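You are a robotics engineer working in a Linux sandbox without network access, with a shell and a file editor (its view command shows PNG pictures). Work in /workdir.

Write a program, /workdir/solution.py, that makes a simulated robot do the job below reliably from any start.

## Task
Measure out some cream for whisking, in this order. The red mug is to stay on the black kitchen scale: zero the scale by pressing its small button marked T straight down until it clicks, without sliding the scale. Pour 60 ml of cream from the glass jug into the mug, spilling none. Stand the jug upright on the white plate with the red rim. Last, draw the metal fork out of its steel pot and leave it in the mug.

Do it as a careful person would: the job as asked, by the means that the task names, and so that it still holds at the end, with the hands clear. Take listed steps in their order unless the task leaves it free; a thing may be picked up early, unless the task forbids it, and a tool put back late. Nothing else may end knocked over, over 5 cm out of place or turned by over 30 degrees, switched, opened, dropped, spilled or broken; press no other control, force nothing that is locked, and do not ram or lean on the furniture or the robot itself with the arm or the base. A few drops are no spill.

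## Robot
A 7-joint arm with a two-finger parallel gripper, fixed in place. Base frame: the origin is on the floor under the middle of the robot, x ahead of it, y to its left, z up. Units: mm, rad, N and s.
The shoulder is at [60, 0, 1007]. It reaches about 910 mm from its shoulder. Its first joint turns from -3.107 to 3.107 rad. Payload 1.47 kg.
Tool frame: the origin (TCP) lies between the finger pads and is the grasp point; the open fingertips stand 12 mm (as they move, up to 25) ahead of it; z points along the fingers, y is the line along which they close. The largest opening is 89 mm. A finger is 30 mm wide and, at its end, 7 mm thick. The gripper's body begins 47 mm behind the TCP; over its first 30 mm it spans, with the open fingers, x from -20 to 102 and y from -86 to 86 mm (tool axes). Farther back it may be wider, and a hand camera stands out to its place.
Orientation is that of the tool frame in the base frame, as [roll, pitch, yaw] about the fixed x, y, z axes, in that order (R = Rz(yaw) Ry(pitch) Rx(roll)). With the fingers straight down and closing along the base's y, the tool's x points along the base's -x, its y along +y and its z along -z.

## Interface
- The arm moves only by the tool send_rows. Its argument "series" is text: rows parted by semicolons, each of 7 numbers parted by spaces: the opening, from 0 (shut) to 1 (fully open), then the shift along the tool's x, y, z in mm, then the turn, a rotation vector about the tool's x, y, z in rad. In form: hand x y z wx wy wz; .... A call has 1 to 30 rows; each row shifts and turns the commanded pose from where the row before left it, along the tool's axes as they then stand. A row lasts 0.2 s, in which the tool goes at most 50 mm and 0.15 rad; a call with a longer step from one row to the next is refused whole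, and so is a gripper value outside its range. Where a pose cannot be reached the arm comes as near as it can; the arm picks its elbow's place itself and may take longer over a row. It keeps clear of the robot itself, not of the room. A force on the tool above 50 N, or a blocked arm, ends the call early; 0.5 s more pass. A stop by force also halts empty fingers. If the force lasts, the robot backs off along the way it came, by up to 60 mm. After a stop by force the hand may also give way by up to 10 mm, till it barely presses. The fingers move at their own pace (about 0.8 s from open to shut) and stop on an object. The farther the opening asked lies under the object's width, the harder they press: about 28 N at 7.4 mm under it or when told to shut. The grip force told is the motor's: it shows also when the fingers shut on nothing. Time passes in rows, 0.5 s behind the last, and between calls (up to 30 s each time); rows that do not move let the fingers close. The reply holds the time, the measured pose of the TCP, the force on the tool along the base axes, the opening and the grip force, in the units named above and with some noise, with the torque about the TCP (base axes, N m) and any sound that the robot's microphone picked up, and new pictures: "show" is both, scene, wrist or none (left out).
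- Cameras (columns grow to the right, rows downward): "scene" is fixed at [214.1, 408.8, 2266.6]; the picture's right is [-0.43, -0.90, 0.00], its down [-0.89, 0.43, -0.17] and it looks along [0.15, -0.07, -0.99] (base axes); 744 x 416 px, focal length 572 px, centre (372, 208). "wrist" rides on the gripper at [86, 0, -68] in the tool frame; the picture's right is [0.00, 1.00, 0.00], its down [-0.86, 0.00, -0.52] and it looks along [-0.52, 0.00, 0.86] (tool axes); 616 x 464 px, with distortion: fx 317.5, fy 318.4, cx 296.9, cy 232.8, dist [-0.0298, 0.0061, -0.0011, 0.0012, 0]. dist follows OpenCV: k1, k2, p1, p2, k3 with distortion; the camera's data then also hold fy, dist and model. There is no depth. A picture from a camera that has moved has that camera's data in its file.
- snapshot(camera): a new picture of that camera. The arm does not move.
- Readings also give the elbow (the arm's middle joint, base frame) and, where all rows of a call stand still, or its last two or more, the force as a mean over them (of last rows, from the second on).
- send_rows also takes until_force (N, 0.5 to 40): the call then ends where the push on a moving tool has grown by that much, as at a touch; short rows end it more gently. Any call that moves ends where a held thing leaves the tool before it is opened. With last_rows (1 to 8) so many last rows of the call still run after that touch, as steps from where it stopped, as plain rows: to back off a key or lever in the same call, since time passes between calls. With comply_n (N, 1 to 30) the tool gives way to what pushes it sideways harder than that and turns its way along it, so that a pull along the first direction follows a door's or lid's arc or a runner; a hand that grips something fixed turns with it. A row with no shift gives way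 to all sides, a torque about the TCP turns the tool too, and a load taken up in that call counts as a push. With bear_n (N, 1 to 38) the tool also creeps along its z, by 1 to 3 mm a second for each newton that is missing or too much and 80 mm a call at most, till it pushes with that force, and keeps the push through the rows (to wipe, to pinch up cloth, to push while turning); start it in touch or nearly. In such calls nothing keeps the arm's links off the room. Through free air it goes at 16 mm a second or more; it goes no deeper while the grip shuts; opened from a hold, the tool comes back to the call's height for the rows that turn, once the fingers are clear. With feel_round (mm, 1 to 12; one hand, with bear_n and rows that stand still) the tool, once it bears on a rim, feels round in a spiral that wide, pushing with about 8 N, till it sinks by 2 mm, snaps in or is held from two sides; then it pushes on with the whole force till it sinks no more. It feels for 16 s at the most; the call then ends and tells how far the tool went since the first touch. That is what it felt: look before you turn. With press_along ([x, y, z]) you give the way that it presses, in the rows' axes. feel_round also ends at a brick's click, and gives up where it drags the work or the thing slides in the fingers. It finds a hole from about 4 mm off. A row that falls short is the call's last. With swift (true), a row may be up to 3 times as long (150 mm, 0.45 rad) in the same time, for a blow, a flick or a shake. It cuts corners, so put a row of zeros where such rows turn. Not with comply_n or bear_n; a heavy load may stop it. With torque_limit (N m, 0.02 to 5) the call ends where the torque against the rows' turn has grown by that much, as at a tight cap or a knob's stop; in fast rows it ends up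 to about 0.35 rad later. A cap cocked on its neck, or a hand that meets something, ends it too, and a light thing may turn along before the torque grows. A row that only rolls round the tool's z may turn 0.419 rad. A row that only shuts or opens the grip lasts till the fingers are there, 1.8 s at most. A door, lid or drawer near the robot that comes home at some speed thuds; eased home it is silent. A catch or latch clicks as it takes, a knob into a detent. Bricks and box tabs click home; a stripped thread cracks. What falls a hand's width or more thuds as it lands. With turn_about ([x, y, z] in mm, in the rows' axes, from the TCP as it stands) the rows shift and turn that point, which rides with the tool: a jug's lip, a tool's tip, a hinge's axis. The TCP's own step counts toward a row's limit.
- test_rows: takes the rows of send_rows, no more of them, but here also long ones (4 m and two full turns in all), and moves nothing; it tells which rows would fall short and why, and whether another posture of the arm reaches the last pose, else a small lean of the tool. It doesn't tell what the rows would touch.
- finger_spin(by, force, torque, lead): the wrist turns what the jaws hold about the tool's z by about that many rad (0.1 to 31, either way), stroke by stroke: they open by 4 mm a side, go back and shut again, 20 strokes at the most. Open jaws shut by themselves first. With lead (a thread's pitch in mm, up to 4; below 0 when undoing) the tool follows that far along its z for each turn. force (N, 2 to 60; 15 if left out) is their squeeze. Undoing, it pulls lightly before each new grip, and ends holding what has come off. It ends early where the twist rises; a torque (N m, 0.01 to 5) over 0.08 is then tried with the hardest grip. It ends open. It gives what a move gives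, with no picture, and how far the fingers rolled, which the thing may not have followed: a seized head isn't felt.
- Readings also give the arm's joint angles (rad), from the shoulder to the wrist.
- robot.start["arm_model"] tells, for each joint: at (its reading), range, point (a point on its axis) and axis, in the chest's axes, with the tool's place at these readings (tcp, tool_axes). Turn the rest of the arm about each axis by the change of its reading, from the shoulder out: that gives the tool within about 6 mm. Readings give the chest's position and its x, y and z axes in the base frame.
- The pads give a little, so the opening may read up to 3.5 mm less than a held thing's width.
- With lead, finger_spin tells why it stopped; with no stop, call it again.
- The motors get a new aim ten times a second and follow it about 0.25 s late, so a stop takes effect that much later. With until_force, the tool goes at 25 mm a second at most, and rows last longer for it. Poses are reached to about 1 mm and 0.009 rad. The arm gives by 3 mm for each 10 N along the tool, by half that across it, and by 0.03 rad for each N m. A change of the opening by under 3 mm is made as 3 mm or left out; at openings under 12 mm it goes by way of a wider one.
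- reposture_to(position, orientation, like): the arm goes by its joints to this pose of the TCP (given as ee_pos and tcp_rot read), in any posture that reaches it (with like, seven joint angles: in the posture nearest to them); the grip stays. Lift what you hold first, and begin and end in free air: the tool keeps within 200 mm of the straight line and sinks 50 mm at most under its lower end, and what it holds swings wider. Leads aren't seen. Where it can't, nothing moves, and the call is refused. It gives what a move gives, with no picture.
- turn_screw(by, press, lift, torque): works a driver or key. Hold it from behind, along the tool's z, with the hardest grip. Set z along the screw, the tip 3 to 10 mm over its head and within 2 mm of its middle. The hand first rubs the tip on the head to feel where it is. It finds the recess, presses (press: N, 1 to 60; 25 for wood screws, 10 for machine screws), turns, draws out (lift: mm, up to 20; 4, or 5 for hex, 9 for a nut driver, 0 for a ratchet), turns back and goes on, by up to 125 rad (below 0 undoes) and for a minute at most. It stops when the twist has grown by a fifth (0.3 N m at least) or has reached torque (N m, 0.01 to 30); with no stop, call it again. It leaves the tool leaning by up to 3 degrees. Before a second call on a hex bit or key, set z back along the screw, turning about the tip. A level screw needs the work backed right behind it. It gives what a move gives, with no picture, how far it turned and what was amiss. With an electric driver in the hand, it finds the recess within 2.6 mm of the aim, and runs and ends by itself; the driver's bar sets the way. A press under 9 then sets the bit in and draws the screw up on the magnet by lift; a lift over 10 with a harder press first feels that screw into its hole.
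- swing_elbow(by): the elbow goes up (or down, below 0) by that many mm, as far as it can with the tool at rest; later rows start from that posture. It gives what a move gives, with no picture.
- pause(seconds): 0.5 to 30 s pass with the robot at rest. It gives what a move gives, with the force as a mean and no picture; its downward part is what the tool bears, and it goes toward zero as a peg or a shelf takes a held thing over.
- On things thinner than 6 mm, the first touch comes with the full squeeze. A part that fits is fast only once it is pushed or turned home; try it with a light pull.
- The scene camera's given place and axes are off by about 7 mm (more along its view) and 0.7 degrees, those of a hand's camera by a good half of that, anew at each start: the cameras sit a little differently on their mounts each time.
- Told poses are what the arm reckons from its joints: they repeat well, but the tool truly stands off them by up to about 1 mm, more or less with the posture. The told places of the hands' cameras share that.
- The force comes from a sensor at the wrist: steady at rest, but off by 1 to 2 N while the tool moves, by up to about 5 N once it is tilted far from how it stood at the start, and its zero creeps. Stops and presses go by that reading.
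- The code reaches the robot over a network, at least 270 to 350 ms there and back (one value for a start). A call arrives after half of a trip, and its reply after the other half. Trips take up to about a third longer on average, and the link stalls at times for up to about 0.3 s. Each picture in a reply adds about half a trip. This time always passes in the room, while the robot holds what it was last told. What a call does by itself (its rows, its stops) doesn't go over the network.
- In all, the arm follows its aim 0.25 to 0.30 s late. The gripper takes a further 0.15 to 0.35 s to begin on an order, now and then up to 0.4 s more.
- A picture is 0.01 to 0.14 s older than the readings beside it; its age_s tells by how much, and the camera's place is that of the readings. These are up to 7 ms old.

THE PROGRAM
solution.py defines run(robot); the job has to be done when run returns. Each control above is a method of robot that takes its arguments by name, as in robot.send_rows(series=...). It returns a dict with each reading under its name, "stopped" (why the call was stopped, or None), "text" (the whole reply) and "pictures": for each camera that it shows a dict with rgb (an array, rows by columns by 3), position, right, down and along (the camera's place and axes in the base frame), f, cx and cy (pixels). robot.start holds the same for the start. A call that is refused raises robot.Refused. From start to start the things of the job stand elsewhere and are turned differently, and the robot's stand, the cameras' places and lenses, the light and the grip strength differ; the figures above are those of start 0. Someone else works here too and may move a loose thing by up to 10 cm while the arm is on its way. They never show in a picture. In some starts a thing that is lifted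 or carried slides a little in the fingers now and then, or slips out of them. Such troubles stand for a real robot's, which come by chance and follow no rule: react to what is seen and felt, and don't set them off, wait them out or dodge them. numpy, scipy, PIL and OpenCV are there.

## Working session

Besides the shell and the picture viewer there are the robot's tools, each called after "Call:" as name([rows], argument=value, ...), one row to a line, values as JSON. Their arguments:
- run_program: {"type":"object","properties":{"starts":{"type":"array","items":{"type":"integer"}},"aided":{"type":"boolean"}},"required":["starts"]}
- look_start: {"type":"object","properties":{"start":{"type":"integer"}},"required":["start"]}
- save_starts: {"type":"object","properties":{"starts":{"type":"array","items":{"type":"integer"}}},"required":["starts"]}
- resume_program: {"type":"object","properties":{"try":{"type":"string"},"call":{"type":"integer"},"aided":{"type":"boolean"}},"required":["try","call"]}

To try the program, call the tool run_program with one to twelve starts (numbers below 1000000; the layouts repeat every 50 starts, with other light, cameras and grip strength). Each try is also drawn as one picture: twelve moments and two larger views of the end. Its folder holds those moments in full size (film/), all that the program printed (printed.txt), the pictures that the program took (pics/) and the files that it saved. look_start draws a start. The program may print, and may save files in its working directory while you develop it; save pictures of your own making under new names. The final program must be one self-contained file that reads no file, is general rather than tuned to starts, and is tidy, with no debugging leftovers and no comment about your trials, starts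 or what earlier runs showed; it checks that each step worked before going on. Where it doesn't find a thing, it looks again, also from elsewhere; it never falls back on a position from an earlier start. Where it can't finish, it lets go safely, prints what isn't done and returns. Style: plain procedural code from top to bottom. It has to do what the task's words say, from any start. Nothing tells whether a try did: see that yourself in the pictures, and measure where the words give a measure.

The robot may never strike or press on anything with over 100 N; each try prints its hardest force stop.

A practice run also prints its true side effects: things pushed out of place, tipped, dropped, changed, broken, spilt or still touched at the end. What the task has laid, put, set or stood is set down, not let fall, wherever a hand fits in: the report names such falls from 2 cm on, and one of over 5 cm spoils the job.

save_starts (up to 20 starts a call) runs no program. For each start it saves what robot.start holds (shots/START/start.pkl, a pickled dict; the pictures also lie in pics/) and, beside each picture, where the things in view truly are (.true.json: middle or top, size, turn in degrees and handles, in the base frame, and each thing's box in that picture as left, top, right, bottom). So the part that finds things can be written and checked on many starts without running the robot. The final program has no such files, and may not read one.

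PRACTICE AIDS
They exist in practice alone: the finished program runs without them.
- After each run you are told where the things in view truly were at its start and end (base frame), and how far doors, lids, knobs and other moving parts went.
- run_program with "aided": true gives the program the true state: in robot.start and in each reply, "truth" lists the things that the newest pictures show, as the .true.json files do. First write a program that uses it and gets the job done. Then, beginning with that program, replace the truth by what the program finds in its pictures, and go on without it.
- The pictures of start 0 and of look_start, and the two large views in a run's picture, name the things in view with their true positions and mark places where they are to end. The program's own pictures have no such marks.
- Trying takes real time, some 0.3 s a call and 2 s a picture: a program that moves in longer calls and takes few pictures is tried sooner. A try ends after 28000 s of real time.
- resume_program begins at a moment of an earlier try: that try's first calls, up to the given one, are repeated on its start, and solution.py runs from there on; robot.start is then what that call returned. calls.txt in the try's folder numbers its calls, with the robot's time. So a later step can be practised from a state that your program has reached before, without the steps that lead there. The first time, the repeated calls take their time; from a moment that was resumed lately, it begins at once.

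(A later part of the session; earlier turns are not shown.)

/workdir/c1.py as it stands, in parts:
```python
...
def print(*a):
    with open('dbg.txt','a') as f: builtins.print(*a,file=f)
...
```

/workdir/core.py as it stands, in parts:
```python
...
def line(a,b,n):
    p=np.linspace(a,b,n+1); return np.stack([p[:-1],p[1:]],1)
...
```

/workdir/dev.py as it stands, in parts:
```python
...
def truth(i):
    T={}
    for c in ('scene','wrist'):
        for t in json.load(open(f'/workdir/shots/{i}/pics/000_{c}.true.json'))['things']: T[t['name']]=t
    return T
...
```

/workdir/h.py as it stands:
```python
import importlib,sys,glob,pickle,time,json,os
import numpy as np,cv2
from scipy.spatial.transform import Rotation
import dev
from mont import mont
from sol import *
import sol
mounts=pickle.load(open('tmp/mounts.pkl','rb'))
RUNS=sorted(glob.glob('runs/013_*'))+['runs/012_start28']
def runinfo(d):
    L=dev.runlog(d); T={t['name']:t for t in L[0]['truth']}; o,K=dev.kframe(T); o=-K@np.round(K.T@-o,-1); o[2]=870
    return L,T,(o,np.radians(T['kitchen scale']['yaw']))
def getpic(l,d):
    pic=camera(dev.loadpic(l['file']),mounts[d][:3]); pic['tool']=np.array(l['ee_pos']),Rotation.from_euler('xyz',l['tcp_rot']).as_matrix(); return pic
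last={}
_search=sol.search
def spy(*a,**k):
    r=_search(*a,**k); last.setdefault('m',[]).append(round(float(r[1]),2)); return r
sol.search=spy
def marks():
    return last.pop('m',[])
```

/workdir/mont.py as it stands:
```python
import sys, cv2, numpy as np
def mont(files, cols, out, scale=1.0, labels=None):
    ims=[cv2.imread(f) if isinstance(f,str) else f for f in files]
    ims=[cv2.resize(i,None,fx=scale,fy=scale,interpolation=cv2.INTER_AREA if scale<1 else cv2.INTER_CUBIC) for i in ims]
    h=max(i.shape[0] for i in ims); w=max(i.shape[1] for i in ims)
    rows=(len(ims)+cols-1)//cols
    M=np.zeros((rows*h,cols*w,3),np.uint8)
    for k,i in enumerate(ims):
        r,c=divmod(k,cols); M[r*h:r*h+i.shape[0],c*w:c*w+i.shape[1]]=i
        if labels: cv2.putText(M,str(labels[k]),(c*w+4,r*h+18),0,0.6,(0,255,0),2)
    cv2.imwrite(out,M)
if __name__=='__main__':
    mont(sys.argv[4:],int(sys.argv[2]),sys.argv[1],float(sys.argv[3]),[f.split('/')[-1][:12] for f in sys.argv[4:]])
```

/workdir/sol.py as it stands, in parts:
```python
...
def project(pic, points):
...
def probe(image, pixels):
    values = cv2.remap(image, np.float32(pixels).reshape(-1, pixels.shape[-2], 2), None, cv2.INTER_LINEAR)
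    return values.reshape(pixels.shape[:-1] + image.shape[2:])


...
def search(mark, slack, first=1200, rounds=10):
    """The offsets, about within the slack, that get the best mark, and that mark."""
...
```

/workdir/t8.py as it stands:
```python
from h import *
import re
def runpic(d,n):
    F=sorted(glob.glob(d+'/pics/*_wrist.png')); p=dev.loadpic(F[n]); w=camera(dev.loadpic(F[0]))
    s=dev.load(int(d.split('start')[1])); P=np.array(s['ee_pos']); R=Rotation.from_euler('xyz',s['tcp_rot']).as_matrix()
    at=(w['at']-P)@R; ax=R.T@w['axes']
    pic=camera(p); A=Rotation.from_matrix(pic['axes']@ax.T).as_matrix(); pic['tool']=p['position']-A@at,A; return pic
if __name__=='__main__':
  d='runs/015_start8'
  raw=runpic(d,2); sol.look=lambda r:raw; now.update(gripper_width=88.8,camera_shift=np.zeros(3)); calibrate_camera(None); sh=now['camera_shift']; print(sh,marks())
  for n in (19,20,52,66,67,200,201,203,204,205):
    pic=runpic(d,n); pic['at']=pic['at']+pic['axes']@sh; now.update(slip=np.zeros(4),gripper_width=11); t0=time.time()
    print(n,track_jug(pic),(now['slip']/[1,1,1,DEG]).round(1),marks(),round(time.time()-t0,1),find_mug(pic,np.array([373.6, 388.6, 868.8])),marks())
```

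Call:
run_program(starts=[4,8,9,10,11,12,13,14,15,16,17,18])

```text
start 4: the program ran to its end; ended at 257 s after 161 calls; force stops 0; side effects: none; picture: runs/019_start4/film.png
truly, at the start (base frame, mm): kitchen scale tare button middle [409.0, 275.0, 889.0], slid to -0.0 (shut 0.0, open 2.0); cream jug middle [282.0, 603.0, 935.0], turned 75.0 degrees; mug middle [458.0, 401.0, 934.0], turned 45.0 degrees; dessert plate middle [603.0, 166.0, 882.0], turned 167.0 degrees; fork middle [551.0, 613.0, 964.0], turned -101.0 degrees; kitchen scale middle [431.0, 375.0, 879.0], turned -45.0 degrees
truly, at the end (base frame, mm): kitchen scale tare button middle [409.0, 275.0, 889.0], slid to -0.0 (shut 0.0, open 2.0); cream jug middle [583.0, 175.0, 943.0], turned 159.0 degrees; mug middle [444.0, 393.0, 934.0], turned 66.0 degrees; dessert plate middle [603.0, 166.0, 882.0], turned 167.0 degrees; fork middle [454.0, 352.0, 973.0], turned -60.0 degrees; kitchen scale middle [431.0, 375.0, 879.0], turned -45.0 degrees; wooden spoon middle [633.0, 513.0, 1028.0], turned 121.0 degrees; wooden spatula middle [638.0, 553.0, 1029.0], turned 65.0 degrees; utensil pot middle [622.0, 523.0, 955.0], turned -45.0 degrees
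truly, parts that move: kitchen scale tare button slides from 0 (shut) to 2 (open) mm: -0 at the start, -0 to 1.4 on the way, -0 at the end
Poured 59 g of cream.
All done.

start 8: the program ran to its end; ended at 248 s after 167 calls; force stops 0; side effects: none; picture: runs/019_start8/film.png
truly, at the start (base frame, mm): kitchen scale tare button middle [339.0, 275.0, 889.0], slid to -0.0 (shut 0.0, open 2.0); cream jug middle [223.0, 490.0, 935.0], turned -53.0 degrees; mug middle [387.0, 401.0, 934.0], turned 45.0 degrees; dessert plate middle [535.0, 146.0, 882.0], turned 26.0 degrees; fork middle [480.0, 613.0, 964.0], turned -101.0 degrees; kitchen scale middle [361.0, 375.0, 879.0], turned -45.0 degrees
truly, at the end (base frame, mm): kitchen scale tare button middle [339.0, 275.0, 889.0], slid to -0.0 (shut 0.0, open 2.0); cream jug middle [507.0, 160.0, 943.0], turned 154.0 degrees; mug middle [387.0, 401.0, 934.0], turned 45.0 degrees; dessert plate middle [535.0, 146.0, 882.0], turned 26.0 degrees; fork middle [369.0, 359.0, 973.0], turned -101.0 degrees; kitchen scale middle [361.0, 375.0, 879.0], turned -45.0 degrees; wooden spoon middle [562.0, 513.0, 1028.0], turned 120.0 degrees; wooden spatula middle [567.0, 553.0, 1029.0], turned 65.0 degrees; utensil pot middle [552.0, 523.0, 955.0], turned -45.0 degrees
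truly, parts that move: kitchen scale tare button slides from 0 (shut) to 2 (open) mm: -0 at the start, -0 to 1.5 on the way, -0 at the end
Poured 60 g of cream.
All done.

start 9: the program ran to its end; ended at 247 s after 159 calls; force stops 0; side effects: none; picture: runs/019_start9/film.png
truly, at the start (base frame, mm): kitchen scale tare button middle [445.0, 240.0, 889.0], slid to -0.0 (shut 0.0, open 2.0); cream jug middle [373.0, 512.0, 935.0], turned -103.0 degrees; mug middle [493.0, 366.0, 934.0], turned 45.0 degrees; dessert plate middle [550.0, 117.0, 882.0], turned 53.0 degrees; fork middle [586.0, 578.0, 964.0], turned -101.0 degrees; kitchen scale middle [467.0, 339.0, 879.0], turned -45.0 degrees
truly, at the end (base frame, mm): kitchen scale tare button middle [445.0, 240.0, 889.0], slid to -0.0 (shut 0.0, open 2.0); cream jug middle [531.0, 133.0, 943.0], turned 146.0 degrees; mug middle [493.0, 366.0, 934.0], turned 45.0 degrees; dessert plate middle [550.0, 117.0, 882.0], turned 53.0 degrees; fork middle [474.0, 323.0, 973.0], turned -100.0 degrees; kitchen scale middle [467.0, 339.0, 879.0], turned -45.0 degrees; wooden spoon middle [668.0, 478.0, 1028.0], turned 120.0 degrees; wooden spatula middle [673.0, 518.0, 1029.0], turned 65.0 degrees; utensil pot middle [658.0, 488.0, 955.0], turned -45.0 degrees
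truly, parts that move: kitchen scale tare button slides from 0 (shut) to 2 (open) mm: -0 at the start, -0 to 1.4 on the way, -0 at the end
Poured 61 g of cream.
All done.

start 10: the program ran to its end; ended at 253 s after 165 calls; force stops 0; side effects: none; picture: runs/019_start10/film.png
truly, at the start (base frame, mm): kitchen scale tare button middle [374.0, 240.0, 889.0], slid to -0.0 (shut 0.0, open 2.0); cream jug middle [240.0, 513.0, 935.0], turned 153.0 degrees; mug middle [422.0, 365.0, 934.0], turned 45.0 degrees; dessert plate middle [523.0, 66.0, 882.0], turned 22.0 degrees; fork middle [516.0, 578.0, 964.0], turned -101.0 degrees; kitchen scale middle [396.0, 339.0, 879.0], turned -45.0 degrees; wooden spoon middle [597.0, 478.0, 1028.0], turned -16.0 degrees
truly, at the end (base frame, mm): kitchen scale tare button middle [374.0, 240.0, 889.0], slid to -0.0 (shut 0.0, open 2.0); cream jug middle [504.0, 84.0, 943.0], turned 142.0 degrees; mug middle [422.0, 365.0, 934.0], turned 45.0 degrees; dessert plate middle [523.0, 66.0, 882.0], turned 22.0 degrees; fork middle [404.0, 323.0, 973.0], turned -101.0 degrees; kitchen scale middle [396.0, 339.0, 879.0], turned -45.0 degrees; wooden spoon middle [597.0, 478.0, 1028.0], turned 120.0 degrees; wooden spatula middle [603.0, 518.0, 1029.0], turned 65.0 degrees; utensil pot middle [587.0, 488.0, 955.0], turned -45.0 degrees
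truly, parts that move: kitchen scale tare button slides from 0 (shut) to 2 (open) mm: -0 at the start, -0 to 1.4 on the way, -0 at the end
Poured 59 g of cream.
All done.

start 11: the program ran to its end; ended at 241 s after 157 calls; force stops 0; side effects: none; picture: runs/019_start11/film.png
truly, at the start (base frame, mm): kitchen scale tare button middle [374.0, 240.0, 889.0], slid to -0.0 (shut 0.0, open 2.0); cream jug middle [223.0, 482.0, 935.0], turned -76.0 degrees; mug middle [422.0, 366.0, 934.0], turned 45.0 degrees; dessert plate middle [559.0, 117.0, 882.0], turned -81.0 degrees; fork middle [516.0, 578.0, 964.0], turned -101.0 degrees; kitchen scale middle [396.0, 339.0, 879.0], turned -45.0 degrees
truly, at the end (base frame, mm): kitchen scale tare button middle [374.0, 240.0, 889.0], slid to -0.0 (shut 0.0, open 2.0); cream jug middle [536.0, 131.0, 943.0], turned 154.0 degrees; mug middle [422.0, 365.0, 934.0], turned 45.0 degrees; dessert plate middle [559.0, 117.0, 882.0], turned -81.0 degrees; fork middle [403.0, 324.0, 973.0], turned -101.0 degrees; kitchen scale middle [396.0, 339.0, 879.0], turned -45.0 degrees; wooden spoon middle [597.0, 478.0, 1028.0], turned 120.0 degrees; wooden spatula middle [603.0, 518.0, 1029.0], turned 65.0 degrees; utensil pot middle [587.0, 488.0, 955.0], turned -45.0 degrees
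truly, parts that move: kitchen scale tare button slides from 0 (shut) to 2 (open) mm: -0 at the start, -0 to 1.4 on the way, -0 at the end
Poured 61 g of cream.
All done.

start 12: the program ran to its end; ended at 244 s after 159 calls; force stops 0; side effects: none; picture: runs/019_start12/film.png
truly, at the start (base frame, mm): kitchen scale tare button middle [409.0, 275.0, 889.0], slid to -0.0 (shut 0.0, open 2.0); cream jug middle [185.0, 443.0, 935.0], turned -20.0 degrees; mug middle [458.0, 401.0, 934.0], turned 45.0 degrees; dessert plate middle [608.0, 245.0, 882.0], turned 128.0 degrees; fork middle [551.0, 613.0, 964.0], turned -101.0 degrees; kitchen scale middle [431.0, 375.0, 879.0], turned -45.0 degrees
truly, at the end (base frame, mm): kitchen scale tare button middle [409.0, 275.0, 889.0], slid to -0.0 (shut 0.0, open 2.0); cream jug middle [587.0, 247.0, 943.0], turned 174.0 degrees; mug middle [458.0, 401.0, 934.0], turned 45.0 degrees; dessert plate middle [608.0, 245.0, 882.0], turned 128.0 degrees; fork middle [440.0, 359.0, 973.0], turned -100.0 degrees; kitchen scale middle [431.0, 375.0, 879.0], turned -45.0 degrees; wooden spoon middle [633.0, 513.0, 1028.0], turned 120.0 degrees; wooden spatula middle [638.0, 553.0, 1029.0], turned 65.0 degrees; utensil pot middle [622.0, 523.0, 955.0], turned -45.0 degrees
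truly, parts that move: kitchen scale tare button slides from 0 (shut) to 2 (open) mm: -0 at the start, -0 to 1.4 on the way, -0 at the end; dishwasher program dial turns from 0 (shut) to 240 (open) degrees: 0 at the start, 0 to 0 on the way, 0 at the end
Poured 59 g of cream.
All done.

start 13: the program ran to its end; ended at 401 s after 279 calls; force stops 0; side effects: none; picture: runs/019_start13/film.png
truly, at the start (base frame, mm): kitchen scale tare button middle [374.0, 240.0, 889.0], slid to -0.0 (shut 0.0, open 2.0); cream jug middle [155.0, 387.0, 935.0], turned 49.0 degrees; mug middle [422.0, 365.0, 934.0], turned 45.0 degrees; dessert plate middle [586.0, 175.0, 882.0], turned 43.0 degrees; fork middle [516.0, 578.0, 964.0], turned -101.0 degrees; kitchen scale middle [396.0, 339.0, 879.0], turned -45.0 degrees
truly, at the end (base frame, mm): cream jug middle [565.0, 183.0, 943.0], turned 167.0 degrees; mug middle [422.0, 365.0, 934.0], turned 45.0 degrees; dessert plate middle [586.0, 175.0, 882.0], turned 43.0 degrees; fork middle [508.0, 547.0, 979.0], turned -99.0 degrees; kitchen scale middle [396.0, 339.0, 879.0], turned -45.0 degrees; wooden spatula middle [603.0, 518.0, 1029.0], turned 65.0 degrees; wooden spoon middle [597.0, 478.0, 1028.0], turned 120.0 degrees; utensil pot middle [516.0, 587.0, 945.0], turned -45.0 degrees; utensil pot middle [587.0, 488.0, 955.0], turned -45.0 degrees; copper saucepan middle [544.0, 686.0, 1422.0], turned -135.0 degrees
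truly, parts that move: kitchen scale tare button slides from 0 (shut) to 2 (open) mm: -0 at the start, -0 to 1.4 on the way, -0 at the end; front right burner knob turns from 0 (shut) to 170 (open) degrees: 0 at the start, 0 to 0 on the way, 0 at the end; back right burner knob turns from 0 (shut) to 170 (open) degrees: -0 at the start, -0 to -0 on the way, -0 at the end; middle burner knob turns from 0 (shut) to 170 (open) degrees: -0 at the start, -0 to -0 on the way, -0 at the end
Poured 60 g of cream.
While trying to put the fork in the mug: the hand was stopped on its way.
While trying to put the fork in the mug: the fork is not to be seen in its pot.
While trying to put the fork in the mug: the fork has moved.
While trying to put the fork in the mug: the fork is not to be seen in its pot.
While trying to put the fork in the mug: the fork is not to be seen in its pot.
CUT

start 14: the program ran to its end; ended at 251 s after 167 calls; force stops 0; side effects: none; picture: runs/019_start14/film.png
truly, at the start (base frame, mm): kitchen scale tare button middle [409.0, 275.0, 889.0], slid to -0.0 (shut 0.0, open 2.0); cream jug middle [348.0, 506.0, 935.0], turned -130.0 degrees; mug middle [458.0, 401.0, 934.0], turned 45.0 degrees; dessert plate middle [584.0, 177.0, 882.0], turned 37.0 degrees; fork middle [551.0, 613.0, 964.0], turned -101.0 degrees; kitchen scale middle [431.0, 375.0, 879.0], turned -45.0 degrees
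truly, at the end (base frame, mm): kitchen scale tare button middle [409.0, 275.0, 889.0], slid to -0.0 (shut 0.0, open 2.0); cream jug middle [559.0, 191.0, 943.0], turned 158.0 degrees; mug middle [458.0, 401.0, 934.0], turned 45.0 degrees; dessert plate middle [584.0, 177.0, 882.0], turned 37.0 degrees; fork middle [440.0, 359.0, 973.0], turned -100.0 degrees; kitchen scale middle [431.0, 375.0, 879.0], turned -45.0 degrees; wooden spoon middle [633.0, 513.0, 1028.0], turned 120.0 degrees; wooden spatula middle [638.0, 553.0, 1029.0], turned 65.0 degrees; utensil pot middle [622.0, 523.0, 955.0], turned -45.0 degrees
truly, parts that move: kitchen scale tare button slides from 0 (shut) to 2 (open) mm: -0 at the start, -0 to 1.4 on the way, -0 at the end
Poured 60 g of cream.
All done.

start 15: the program ran to its end; ended at 245 s after 166 calls; force stops 0; side effects: none; picture: runs/019_start15/film.png
truly, at the start (base frame, mm): kitchen scale tare button middle [384.0, -45.0, 889.0], slid to -0.0 (shut 0.0, open 2.0); cream jug middle [377.0, 213.0, 935.0], turned 104.0 degrees; mug middle [507.0, 10.0, 934.0], turned 0.0 degrees; dessert plate middle [597.0, -255.0, 882.0], turned 165.0 degrees; fork middle [723.0, 94.0, 964.0], turned -146.0 degrees; kitchen scale middle [470.0, 10.0, 879.0], turned -90.0 degrees
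truly, at the end (base frame, mm): kitchen scale tare button middle [384.0, -45.0, 889.0], slid to -0.0 (shut 0.0, open 2.0); cream jug middle [578.0, -238.0, 943.0], turned 134.0 degrees; mug middle [507.0, 10.0, 934.0], turned 0.0 degrees; dessert plate middle [597.0, -255.0, 882.0], turned 165.0 degrees; fork middle [464.0, -6.0, 973.0], turned -146.0 degrees; kitchen scale middle [470.0, 10.0, 879.0], turned -90.0 degrees; wooden spoon middle [710.0, -34.0, 1028.0], turned 75.0 degrees; dishwasher program dial middle [282.0, 30.0, 752.0], turned to 0.0 degrees (shut 0.0, open 240.0); wooden spatula middle [742.0, -10.0, 1029.0], turned 20.0 degrees; utensil pot middle [710.0, -20.0, 955.0], turned -90.0 degrees
truly, parts that move: kitchen scale tare button slides from 0 (shut) to 2 (open) mm: -0 at the start, -0 to 1.4 on the way, -0 at the end; dishwasher program dial turns from 0 (shut) to 240 (open) degrees: 0 at the start, 0 to 0 on the way, 0 at the end; front right burner knob turns from 0 (shut) to 170 (open) degrees: 0 at the start, 0 to 0 on the way, 0 at the end
Poured 59 g of cream.
All done.

start 16: the program ran to its end; ended at 254 s after 172 calls; force stops 0; side effects: none; picture: runs/019_start16/film.png
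truly, at the start (base frame, mm): kitchen scale tare button middle [339.0, 204.0, 889.0], slid to -0.0 (shut 0.0, open 2.0); cream jug middle [195.0, 357.0, 935.0], turned 48.0 degrees; mug middle [387.0, 330.0, 934.0], turned 45.0 degrees; dessert plate middle [511.0, 67.0, 882.0], turned 24.0 degrees; fork middle [480.0, 543.0, 964.0], turned -101.0 degrees; kitchen scale middle [361.0, 304.0, 879.0], turned -45.0 degrees
truly, at the end (base frame, mm): kitchen scale tare button middle [339.0, 204.0, 889.0], slid to -0.0 (shut 0.0, open 2.0); cream jug middle [489.0, 80.0, 943.0], turned 151.0 degrees; mug middle [387.0, 330.0, 934.0], turned 45.0 degrees; dessert plate middle [511.0, 67.0, 882.0], turned 24.0 degrees; fork middle [370.0, 287.0, 973.0], turned -100.0 degrees; kitchen scale middle [361.0, 304.0, 879.0], turned -45.0 degrees; wooden spoon middle [562.0, 442.0, 1028.0], turned 120.0 degrees; wooden spatula middle [567.0, 482.0, 1029.0], turned 65.0 degrees; utensil pot middle [552.0, 452.0, 955.0], turned -45.0 degrees
truly, parts that move: kitchen scale tare button slides from 0 (shut) to 2 (open) mm: -0 at the start, -0 to 1.4 on the way, -0 at the end
Poured 61 g of cream.
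All done.

start 17: the program ran to its end; ended at 261 s after 175 calls; force stops 0; side effects: none; picture: runs/019_start17/film.png
truly, at the start (base frame, mm): kitchen scale tare button middle [409.0, 204.0, 889.0], slid to -0.0 (shut 0.0, open 2.0); cream jug middle [336.0, 516.0, 935.0], turned 2.0 degrees; mug middle [458.0, 330.0, 934.0], turned 45.0 degrees; dessert plate middle [552.0, 88.0, 882.0], turned 114.0 degrees; fork middle [551.0, 543.0, 964.0], turned -101.0 degrees; kitchen scale middle [431.0, 304.0, 879.0], turned -45.0 degrees; front right burner knob middle [0.0, 470.0, 786.0], turned to 0.0 degrees (shut 0.0, open 170.0)
truly, at the end (base frame, mm): kitchen scale tare button middle [409.0, 204.0, 889.0], slid to -0.0 (shut 0.0, open 2.0); cream jug middle [535.0, 100.0, 943.0], turned 151.0 degrees; mug middle [458.0, 330.0, 934.0], turned 45.0 degrees; dessert plate middle [552.0, 88.0, 882.0], turned 114.0 degrees; fork middle [441.0, 287.0, 974.0], turned -101.0 degrees; kitchen scale middle [431.0, 304.0, 879.0], turned -45.0 degrees; wooden spoon middle [633.0, 442.0, 1028.0], turned 120.0 degrees; wooden spatula middle [638.0, 482.0, 1029.0], turned 65.0 degrees; utensil pot middle [622.0, 452.0, 955.0], turned -45.0 degrees
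truly, parts that move: kitchen scale tare button slides from 0 (shut) to 2 (open) mm: -0 at the start, -0 to 1.5 on the way, -0 at the end; front right burner knob turns from 0 (shut) to 170 (open) degrees: 0 at the start, 0 to 0 on the way, 0 at the end
Poured 60 g of cream.
All done.

start 18: the program ran to its end; ended at 245 s after 161 calls; force stops 0; side effects: none; picture: runs/019_start18/film.png
truly, at the start (base frame, mm): kitchen scale tare button middle [409.0, 204.0, 889.0], slid to -0.0 (shut 0.0, open 2.0); cream jug middle [240.0, 490.0, 935.0], turned -173.0 degrees; mug middle [457.0, 330.0, 934.0], turned 45.0 degrees; dessert plate middle [592.0, 71.0, 882.0], turned 56.0 degrees; fork middle [551.0, 543.0, 964.0], turned -101.0 degrees; kitchen scale middle [431.0, 304.0, 879.0], turned -45.0 degrees
truly, at the end (base frame, mm): kitchen scale tare button middle [409.0, 204.0, 889.0], slid to -0.0 (shut 0.0, open 2.0); cream jug middle [572.0, 83.0, 943.0], turned 153.0 degrees; mug middle [457.0, 330.0, 934.0], turned 45.0 degrees; dessert plate middle [592.0, 71.0, 882.0], turned 56.0 degrees; fork middle [439.0, 288.0, 973.0], turned -100.0 degrees; kitchen scale middle [431.0, 304.0, 879.0], turned -45.0 degrees; wooden spoon middle [632.0, 443.0, 1028.0], turned 120.0 degrees; wooden spatula middle [638.0, 483.0, 1029.0], turned 65.0 degrees; utensil pot middle [622.0, 453.0, 955.0], turned -45.0 degrees
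truly, parts that move: kitchen scale tare button slides from 0 (shut) to 2 (open) mm: -0 at the start, -0 to 1.4 on the way, -0 at the end
Poured 61 g of cream.
All done.
```

```bash
cd /workdir; for i in 13 4; do echo == $i; grep -v "read_disp" runs/019_start$i/dbg.txt | sed -n '/^stand_jug/,$p' | cut -c1-210 | head -26; done
```

```text
== 13
stand_jug_on_plate t191 p58 -> None  cpu1.1
 spot_scale t199 p59 -> ([398.5, 341.6, 870.9],5.500) [0.54, 0.79] cpu0.7
 find_mug t202 p60 -> [409.7, 353.8, 870.2] [0.83] 
survey_scale t202 p60 -> (([397.2, 341.2, 870.2],5.503),[409.7, 353.8, 870.2],pic) [0.8] cpu1.1
  fit_fork t210 p63 -> (-1.745,0.771)  
 find_fork t210 p63 -> ([516.4, 588.3, 870.2],-1.745) [0.74, 0.73] cpu1.5
 fit_fork t214 p64 -> (-1.737,0.703)  
 # call 154 [501.8, 510.2, 1114.2] [0.4, 0.1, -0.3]  stopped in row 7: the held thing left the tool; the commanded pose is 
draw_fork t222 p64 -> !! Trouble the hand was stopped on its way [0.71] cpu1.6
let_go_safely t226 p64 -> None  
 spot_scale t230 p65 -> ([398.1, 341.5, 869.2],5.502) [0.54, 0.8] 
 find_mug t232 p66 -> [409.6, 353.9, 870.0] [0.83] 
survey_scale t232 p66 -> (([397.0, 341.2, 870.0],5.502),[409.6, 353.9, 870.0],pic) [0.8] cpu0.7
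  fit_fork t240 p69 -> (-1.684,0.328)  
  fit_fork t241 p70 -> (-1.571,0.337)  
  fit_fork t249 p72 -> (-1.693,0.370)  
  fit_fork t252 p73 -> (-1.449,0.326)  
  fit_fork t260 p75 -> (-1.693,0.331)  
  fit_fork t262 p76 -> (-1.580,0.332)  
 find_fork t262 p76 -> !! Trouble the fork is not to be seen in its pot [0.73, 0.67, 0.66, 0.67, 0.7, 0.65, 0.73, 0.71, 0.66] cpu4.5
draw_fork t262 p76 -> !! Trouble the fork is not to be seen in its pot  cpu4.5
let_go_safely t267 p76 -> None  
 spot_scale t269 p77 -> ([398.2, 341.4, 871.7],5.502) [0.55, 0.81] cpu0.5
 find_mug t272 p78 -> [409.6, 354.0, 869.6] [0.83] 
survey_scale t272 p78 -> (([397.1, 341.4, 869.6],5.501),[409.6, 354.0, 869.6],pic) [0.8] cpu0.7
  fit_fork t278 p81 -> (-1.684,0.336)  
== 4
stand_jug_on_plate t193 p55 -> None  cpu1.1
 spot_scale t202 p56 -> ([431.6, 374.3, 868.8],5.484) [0.45, 0.78] 
 find_mug t204 p57 -> [445.0, 387.0, 869.3] [0.84] 
survey_scale t204 p57 -> (([432.1, 373.8, 869.3],5.488),[445.0, 387.0, 869.3],pic) [0.79] cpu0.7
  fit_fork t214 p60 -> (-1.754,0.729)  
 find_fork t214 p60 -> ([551.6, 621.9, 869.3],-1.754) [0.82, 0.78] cpu1.4
 fit_fork t217 p61 -> (-1.754,0.738)  
draw_fork t229 p61 -> -1.754 [0.78] cpu1.5
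 find_mug t232 p62 -> [446.1, 388.2, 869.3] [0.75] 
 # call 152 [430.7, 302.5, 1084.1] [-0.9, -0.6, 0.0]  stopped in row 19: the held thing left the tool; the commanded pose is
put_fork_in_mug t250 p62 -> None  
```

```bash
cd /workdir && for d in runs/019*; do echo -n "${d:9}: "; grep "read_display\|dose" $d/dbg.txt | awk '{if($1=="read_display") {if ($5!=p) printf "%s ",$5; p=$5} else printf "<%.1f> ",$5*57.3}'; echo; done; grep -h "SHORT\|REFUSED" runs/019*/dbg.txt | cut -c1-250
```

```text
start10: 8 19 26 32 37 42 46 48 50 52 54 56 57 54 55 56 58 59 <64.9> 113 
start11: 2 13 19 26 33 38 42 45 47 49 51 54 55 57 54 55 56 58 60 <60.9> 61 114 
start12: 5 18 25 29 35 39 44 47 49 52 54 56 57 53 54 56 58 59 <63.1> 113 
start13: 8 21 28 33 37 41 45 47 49 52 54 56 53 54 55 56 57 59 <67.8> 60 
start14: 3 8 11 16 21 28 34 38 43 47 49 50 52 54 56 57 58 55 57 59 <68.0> 60 114 
start15: 9 21 28 34 40 43 45 47 52 54 56 57 58 59 <65.6> 56 57 58 59 <66.1> 112 
start16: 8 18 26 33 39 43 47 48 50 52 54 55 57 59 <62.6> 56 58 59 <63.8> 61 115 
start17: 9 20 28 33 38 42 45 48 50 52 54 56 57 58 60 <67.3> 56 57 58 59 <68.1> 60 113 
start18: 2 10 19 25 31 38 43 45 48 50 51 53 55 56 58 59 <63.5> 57 59 <64.5> 61 114 
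start4: 3 12 19 28 34 39 43 45 48 51 53 54 50 51 53 54 55 58 <65.4> 59 112 
start8: 4 15 23 28 33 39 44 47 49 51 53 55 56 54 53 55 56 57 59 <66.8> 60 113 
start9: 5 17 25 29 35 40 44 46 49 46 48 52 55 57 58 60 <66.4> 61 114 
```

```bash
cd /workdir && python - <<'EOF'
import glob
from mont import mont
A=sorted(glob.glob('runs/019_start13/pics/*_wrist.png')); B=sorted(glob.glob('runs/019_start4/pics/*_wrist.png'))
mont([A[63],A[64],A[69],B[62],B[-1]],3,'tmp/m.png',0.7,['13:63','13:64','13:69','4:62','4:end'])
EOF
awk '$3>226' runs/019_start4/calls_dbg.txt | cut -c1-118; echo;  awk '$3>212 && $3<228' runs/019_start13/calls_dbg.txt | cut -c1-118; ls runs/019_start4/film | tr '\n' ' '
```

```text
148 send_rows 228.7 [525.6, 481.3, 1192.5] [-1.1, -0.8, -0.6] [0.04, -0.05, -0.08] 23.9 23.5 [ 0.4  0.3  0.4  1.4  0.5
149 send_rows 231.8 [426.0, 285.5, 1207.8] [-1.0, -0.5, -0.8] [0.04, -0.09, -0.05] 23.9 23.0 [ 0.2 -0.3  0.2  1.8  0.5
151 send_rows 234.1 [426.2, 287.3, 1170.3] [-1.1, -0.4, -0.4] [0.02, -0.09, -0.06] 23.9 22.7 [ 0.2 -0.3  0.2  1.9  0.6
152 send_rows 239.1 [430.7, 302.5, 1084.1] [-0.9, -0.6, 0.0] [0.06, -0.07, -0.04] 0.0 16.9 [ 0.2 -0.3  0.3  2.2  0.6  
153 send_rows 242.1 [430.8, 309.8, 1067.3] [-1.0, -0.5, 0.0] [0.04, -0.09, -0.06] 0.0 16.4 [ 0.2 -0.3  0.3  2.2  0.6  
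154 send_rows 245.4 [433.4, 316.3, 1050.6] [-1.1, -0.1, 1.5] [0.04, -0.09, -0.04] 0.0 16.8 [ 0.3 -0.2  0.3  2.2  0.6  
155 send_rows 247.7 [433.1, 316.2, 1050.8] [-1.1, -0.2, 1.2] [0.06, -0.11, -0.02] 45.3 0.1 [ 0.3 -0.2  0.3  2.2  0.6  
156 send_rows 249.8 [426.4, 273.4, 1117.3] [-0.7, -0.6, 0.0] [0.06, -0.06, -0.03] 45.3 0.0 [ 0.2 -0.4  0.2  2.1  0.6  
157 send_rows 250.9 [426.3, 273.8, 1149.3] [-1.1, -0.8, -0.4] [0.11, -0.13, -0.06] 45.3 0.0 [ 0.2 -0.3  0.2  2.   0.6 
158 reposture_to 253.6 [311.2, 311.0, 1166.5] [0.1, -1.0, -0.4] [0.11, 0.02, 0.08] 45.3 0.0 [ 0.9 -0.7  0.   2.3 -0.1 
159 send_rows 255.9 [311.5, 311.0, 1166.6] [0.2, -1.1, -0.2] [0.13, 0.04, 0.1] 88.3 0.0 [ 0.9 -0.7  0.   2.2 -0.1  1. 

149 send_rows 213.6 [502.1, 508.4, 1097.1] [0.0, 0.2, 0.1] [-0.02, 0.01, 0.01] 43.6 0.0 [ 0.6  0.4  0.2  1.3  0.2  1. 
151 send_rows 215.4 [504.5, 521.8, 1076.0] [0.2, 0.2, -0.3] [-0.01, 0.03, 0.03] 43.6 0.1 [ 0.7  0.4  0.2  1.3  0.2  1.
152 send_rows 217.3 [507.3, 533.6, 1049.3] [0.2, 0.2, 0.0] [-0.03, 0.02, 0.02] 43.6 0.0 [ 0.7  0.5  0.2  1.3  0.2  0.9
153 send_rows 219.6 [507.4, 533.4, 1049.7] [0.3, 0.1, 0.0] [-0.03, 0.05, 0.04] 24.0 27.6 [ 0.7  0.5  0.2  1.3  0.2  0.
154 send_rows 221.7 [501.8, 510.2, 1114.2] [0.4, 0.1, -0.3] [0.01, 0.04, 0.04] 0.0 21.3 [ 0.6  0.3  0.2  1.4  0.3  1. 
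155 send_rows 224.0 [501.9, 510.0, 1114.5] [0.3, 0.1, 0.0] [0.0, 0.04, 0.04] 40.0 0.1 [ 0.6  0.3  0.2  1.4  0.3  1.  -
156 send_rows 225.6 [497.5, 482.8, 1156.4] [0.2, 0.2, -0.4] [0.01, 0.02, 0.02] 40.0 0.0 [ 0.6  0.3  0.2  1.3  0.3  1.1
157 reposture_to 227.6 [362.2, 306.5, 1265.0] [0.1, 0.2, -0.4] [0.01, -0.01, 0.0] 40.0 0.1 [ 0.8 -0.5  0.   2.   0.   
00_0s.png 01_19s.png 02_36s.png 03_52s.png 04_73s.png 05_90s.png 06_110s.png 07_128s.png 08_152s.png 09_187s.png 10_222s.png 11_257s.png 
```

View /workdir/tmp/m.png

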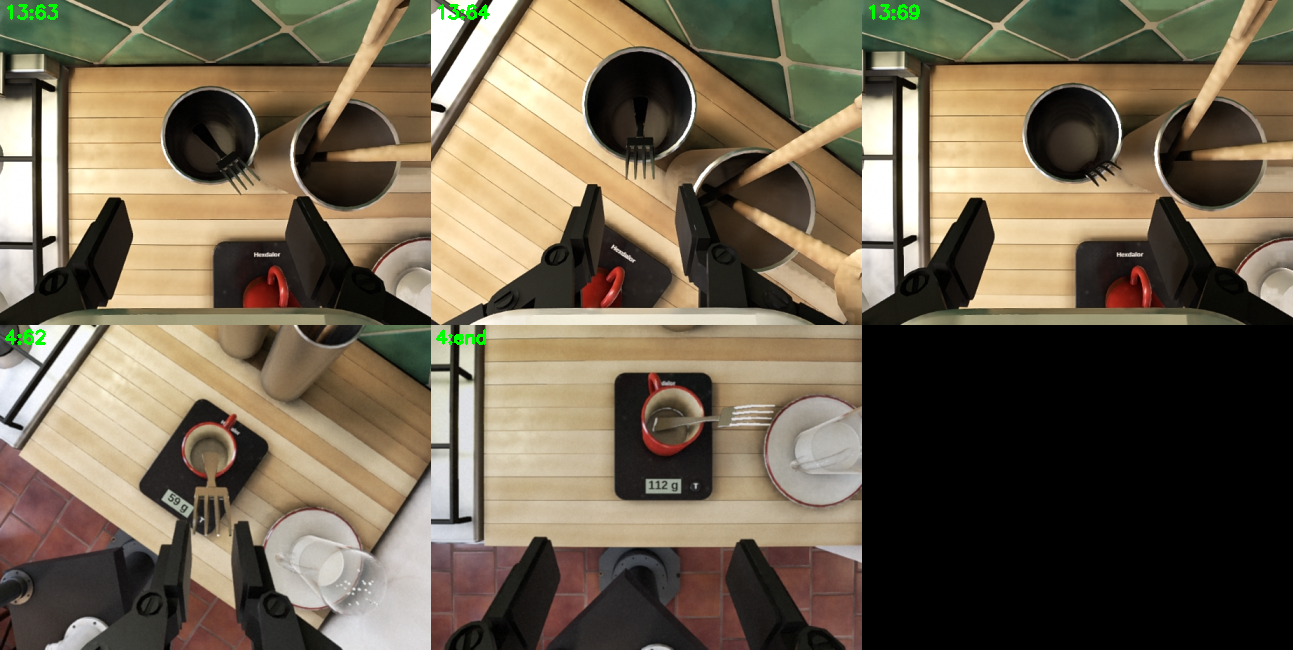

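```bash
cd /workdir && cat > chk.py <<'EOF'
import sys,re,glob,numpy as np,dev
for d in sys.argv[1:]:
    i=int(d.split('start')[1]); txt=open(d+'/dbg.txt').read(); out=''
    if i%50<40:
        j=dev.truth(i%50).get('cream jug'); a=np.radians(j['yaw']); c=np.array(j['centre'][:2])-22.5*np.array([np.cos(a),np.sin(a)])
        m=re.search(r'find_jug t\d+ p\d+ -> \(\[([-\d.]+), ([-\d.]+)',txt)
        if m: out='jug off %.0f'%np.linalg.norm(c-[float(m[1]),float(m[2])])
    S=np.array([eval(x) for x in re.findall(r'slip (\[[^\]]*\])',txt)])
    def mn(name):
        v=[x for l in re.findall(name+r' t.*?(\[[\d., ]*\]) *(?:cpu.*)?$',txt,re.M) for x in eval(l)]; return min(v) if v else None
    print(d[5:],out,'z',S[:,2].min(),S[:,2].max(),'sw',S[:,3].min(),S[:,3].max(),'x',S[:,0].min(),S[:,0].max(),'| track',mn('track_jug'),'face',mn('face_handle'),'plate',mn('find_plate'),'mug',mn('find_mug'),'disp',mn('read_display'),'btn',mn('find_button'),'turn',mn('turn_jug'),len(re.findall('turn_jug',txt)))
EOF
python chk.py runs/019*
cat > t9.py <<'EOF'
from t8 import *
d='runs/019_start13'; F=sorted(glob.glob(d+'/pics/*_wrist.png')); ims=[]
for n in (63,69,70,68):
    pic=runpic(d,n); c=project(pic,np.array([516,570,1020.])).astype(int); im=cv2.imread(F[n])[max(c[1]-80,0):c[1]+80,c[0]-80:c[0]+80]
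    ims.append(cv2.resize(np.uint8(255*(im/255)**0.6),None,fx=2,fy=2,interpolation=cv2.INTER_CUBIC))
for d in ('runs/019_start4','runs/019_start9','runs/019_start10','runs/019_start15'):
    F=sorted(glob.glob(d+'/pics/*_wrist.png')); n=int(re.findall(r'find_mug t\d+ p(\d+)',open(d+'/dbg.txt').read())[-1])
    pic=runpic(d,n); p,R=pic['tool']
    y,z=np.meshgrid(np.arange(-40,40,1/4),np.arange(110,-20,-1/3))
    im=np.uint8(probe(pic['rgb'],project(pic,p+np.dstack([0*y,y,z])@R.T)))[...,::-1].copy()
    for zz in range(-10,110,10):
        r=int((110-zz)*3); cv2.line(im,(0,r),(20,r),(0,255,0),1); cv2.putText(im,str(zz),(22,r+4),0,0.4,(0,255,0))
    ims.append(im)
mont(ims,4,'tmp/m.png')
EOF
python t9.py
```

```text
019_start10 jug off 2 z -0.8 0.4 sw -0.7 -0.0 x 0.5 1.2 | track 0.49 face 0.42 plate 0.34 mug 0.7 disp 0.7 btn 0.61 turn 0.45 1
019_start11 jug off 2 z -3.3 3.0 sw -2.3 3.4 x 0.6 4.4 | track 0.54 face 0.47 plate 0.35 mug 0.67 disp 0.67 btn 0.6 turn 0.48 1
019_start12 jug off 1 z -1.7 3.1 sw -2.0 0.6 x -1.1 1.7 | track 0.5 face 0.58 plate 0.32 mug 0.74 disp 0.63 btn 0.62 turn 0.54 1
019_start13 jug off 2 z -2.9 0.2 sw -1.7 -0.4 x -0.1 1.6 | track 0.54 face 0.51 plate 0.37 mug 0.79 disp 0.69 btn 0.6 turn 0.51 1
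019_start14 jug off 1 z -4.1 5.9 sw -2.6 5.6 x 0.0 6.8 | track 0.44 face 0.51 plate 0.36 mug 0.75 disp 0.64 btn 0.61 turn 0.55 1
019_start15 jug off 1 z 0.5 2.5 sw -0.3 0.5 x 0.0 1.1 | track 0.49 face 0.47 plate 0.34 mug 0.64 disp 0.57 btn 0.62 turn 0.36 1
019_start16 jug off 1 z -1.3 5.9 sw -1.1 1.8 x -2.0 1.4 | track 0.49 face 0.47 plate 0.32 mug 0.74 disp 0.65 btn 0.61 turn 0.44 1
019_start17 jug off 0 z -2.4 1.3 sw -1.1 0.6 x -0.4 1.6 | track 0.51 face 0.42 plate 0.38 mug 0.74 disp 0.66 btn 0.6 turn 0.51 1
019_start18 jug off 1 z -2.8 4.8 sw -1.1 1.6 x -2.6 1.4 | track 0.48 face 0.42 plate 0.36 mug 0.75 disp 0.55 btn 0.63 turn None 0
019_start4 jug off 1 z -2.0 2.8 sw -0.5 4.9 x -1.0 1.3 | track 0.53 face 0.45 plate 0.33 mug 0.75 disp 0.68 btn 0.62 turn 0.39 1
019_start8 jug off 2 z -2.0 2.8 sw -0.7 6.9 x -0.9 1.6 | track 0.55 face 0.45 plate 0.36 mug 0.72 disp 0.72 btn 0.62 turn 0.5 1
019_start9 jug off 0 z -1.7 0.6 sw -1.5 -0.6 x -0.1 1.0 | track 0.57 face 0.53 plate 0.37 mug 0.75 disp 0.67 btn 0.61 turn 0.54 1
```

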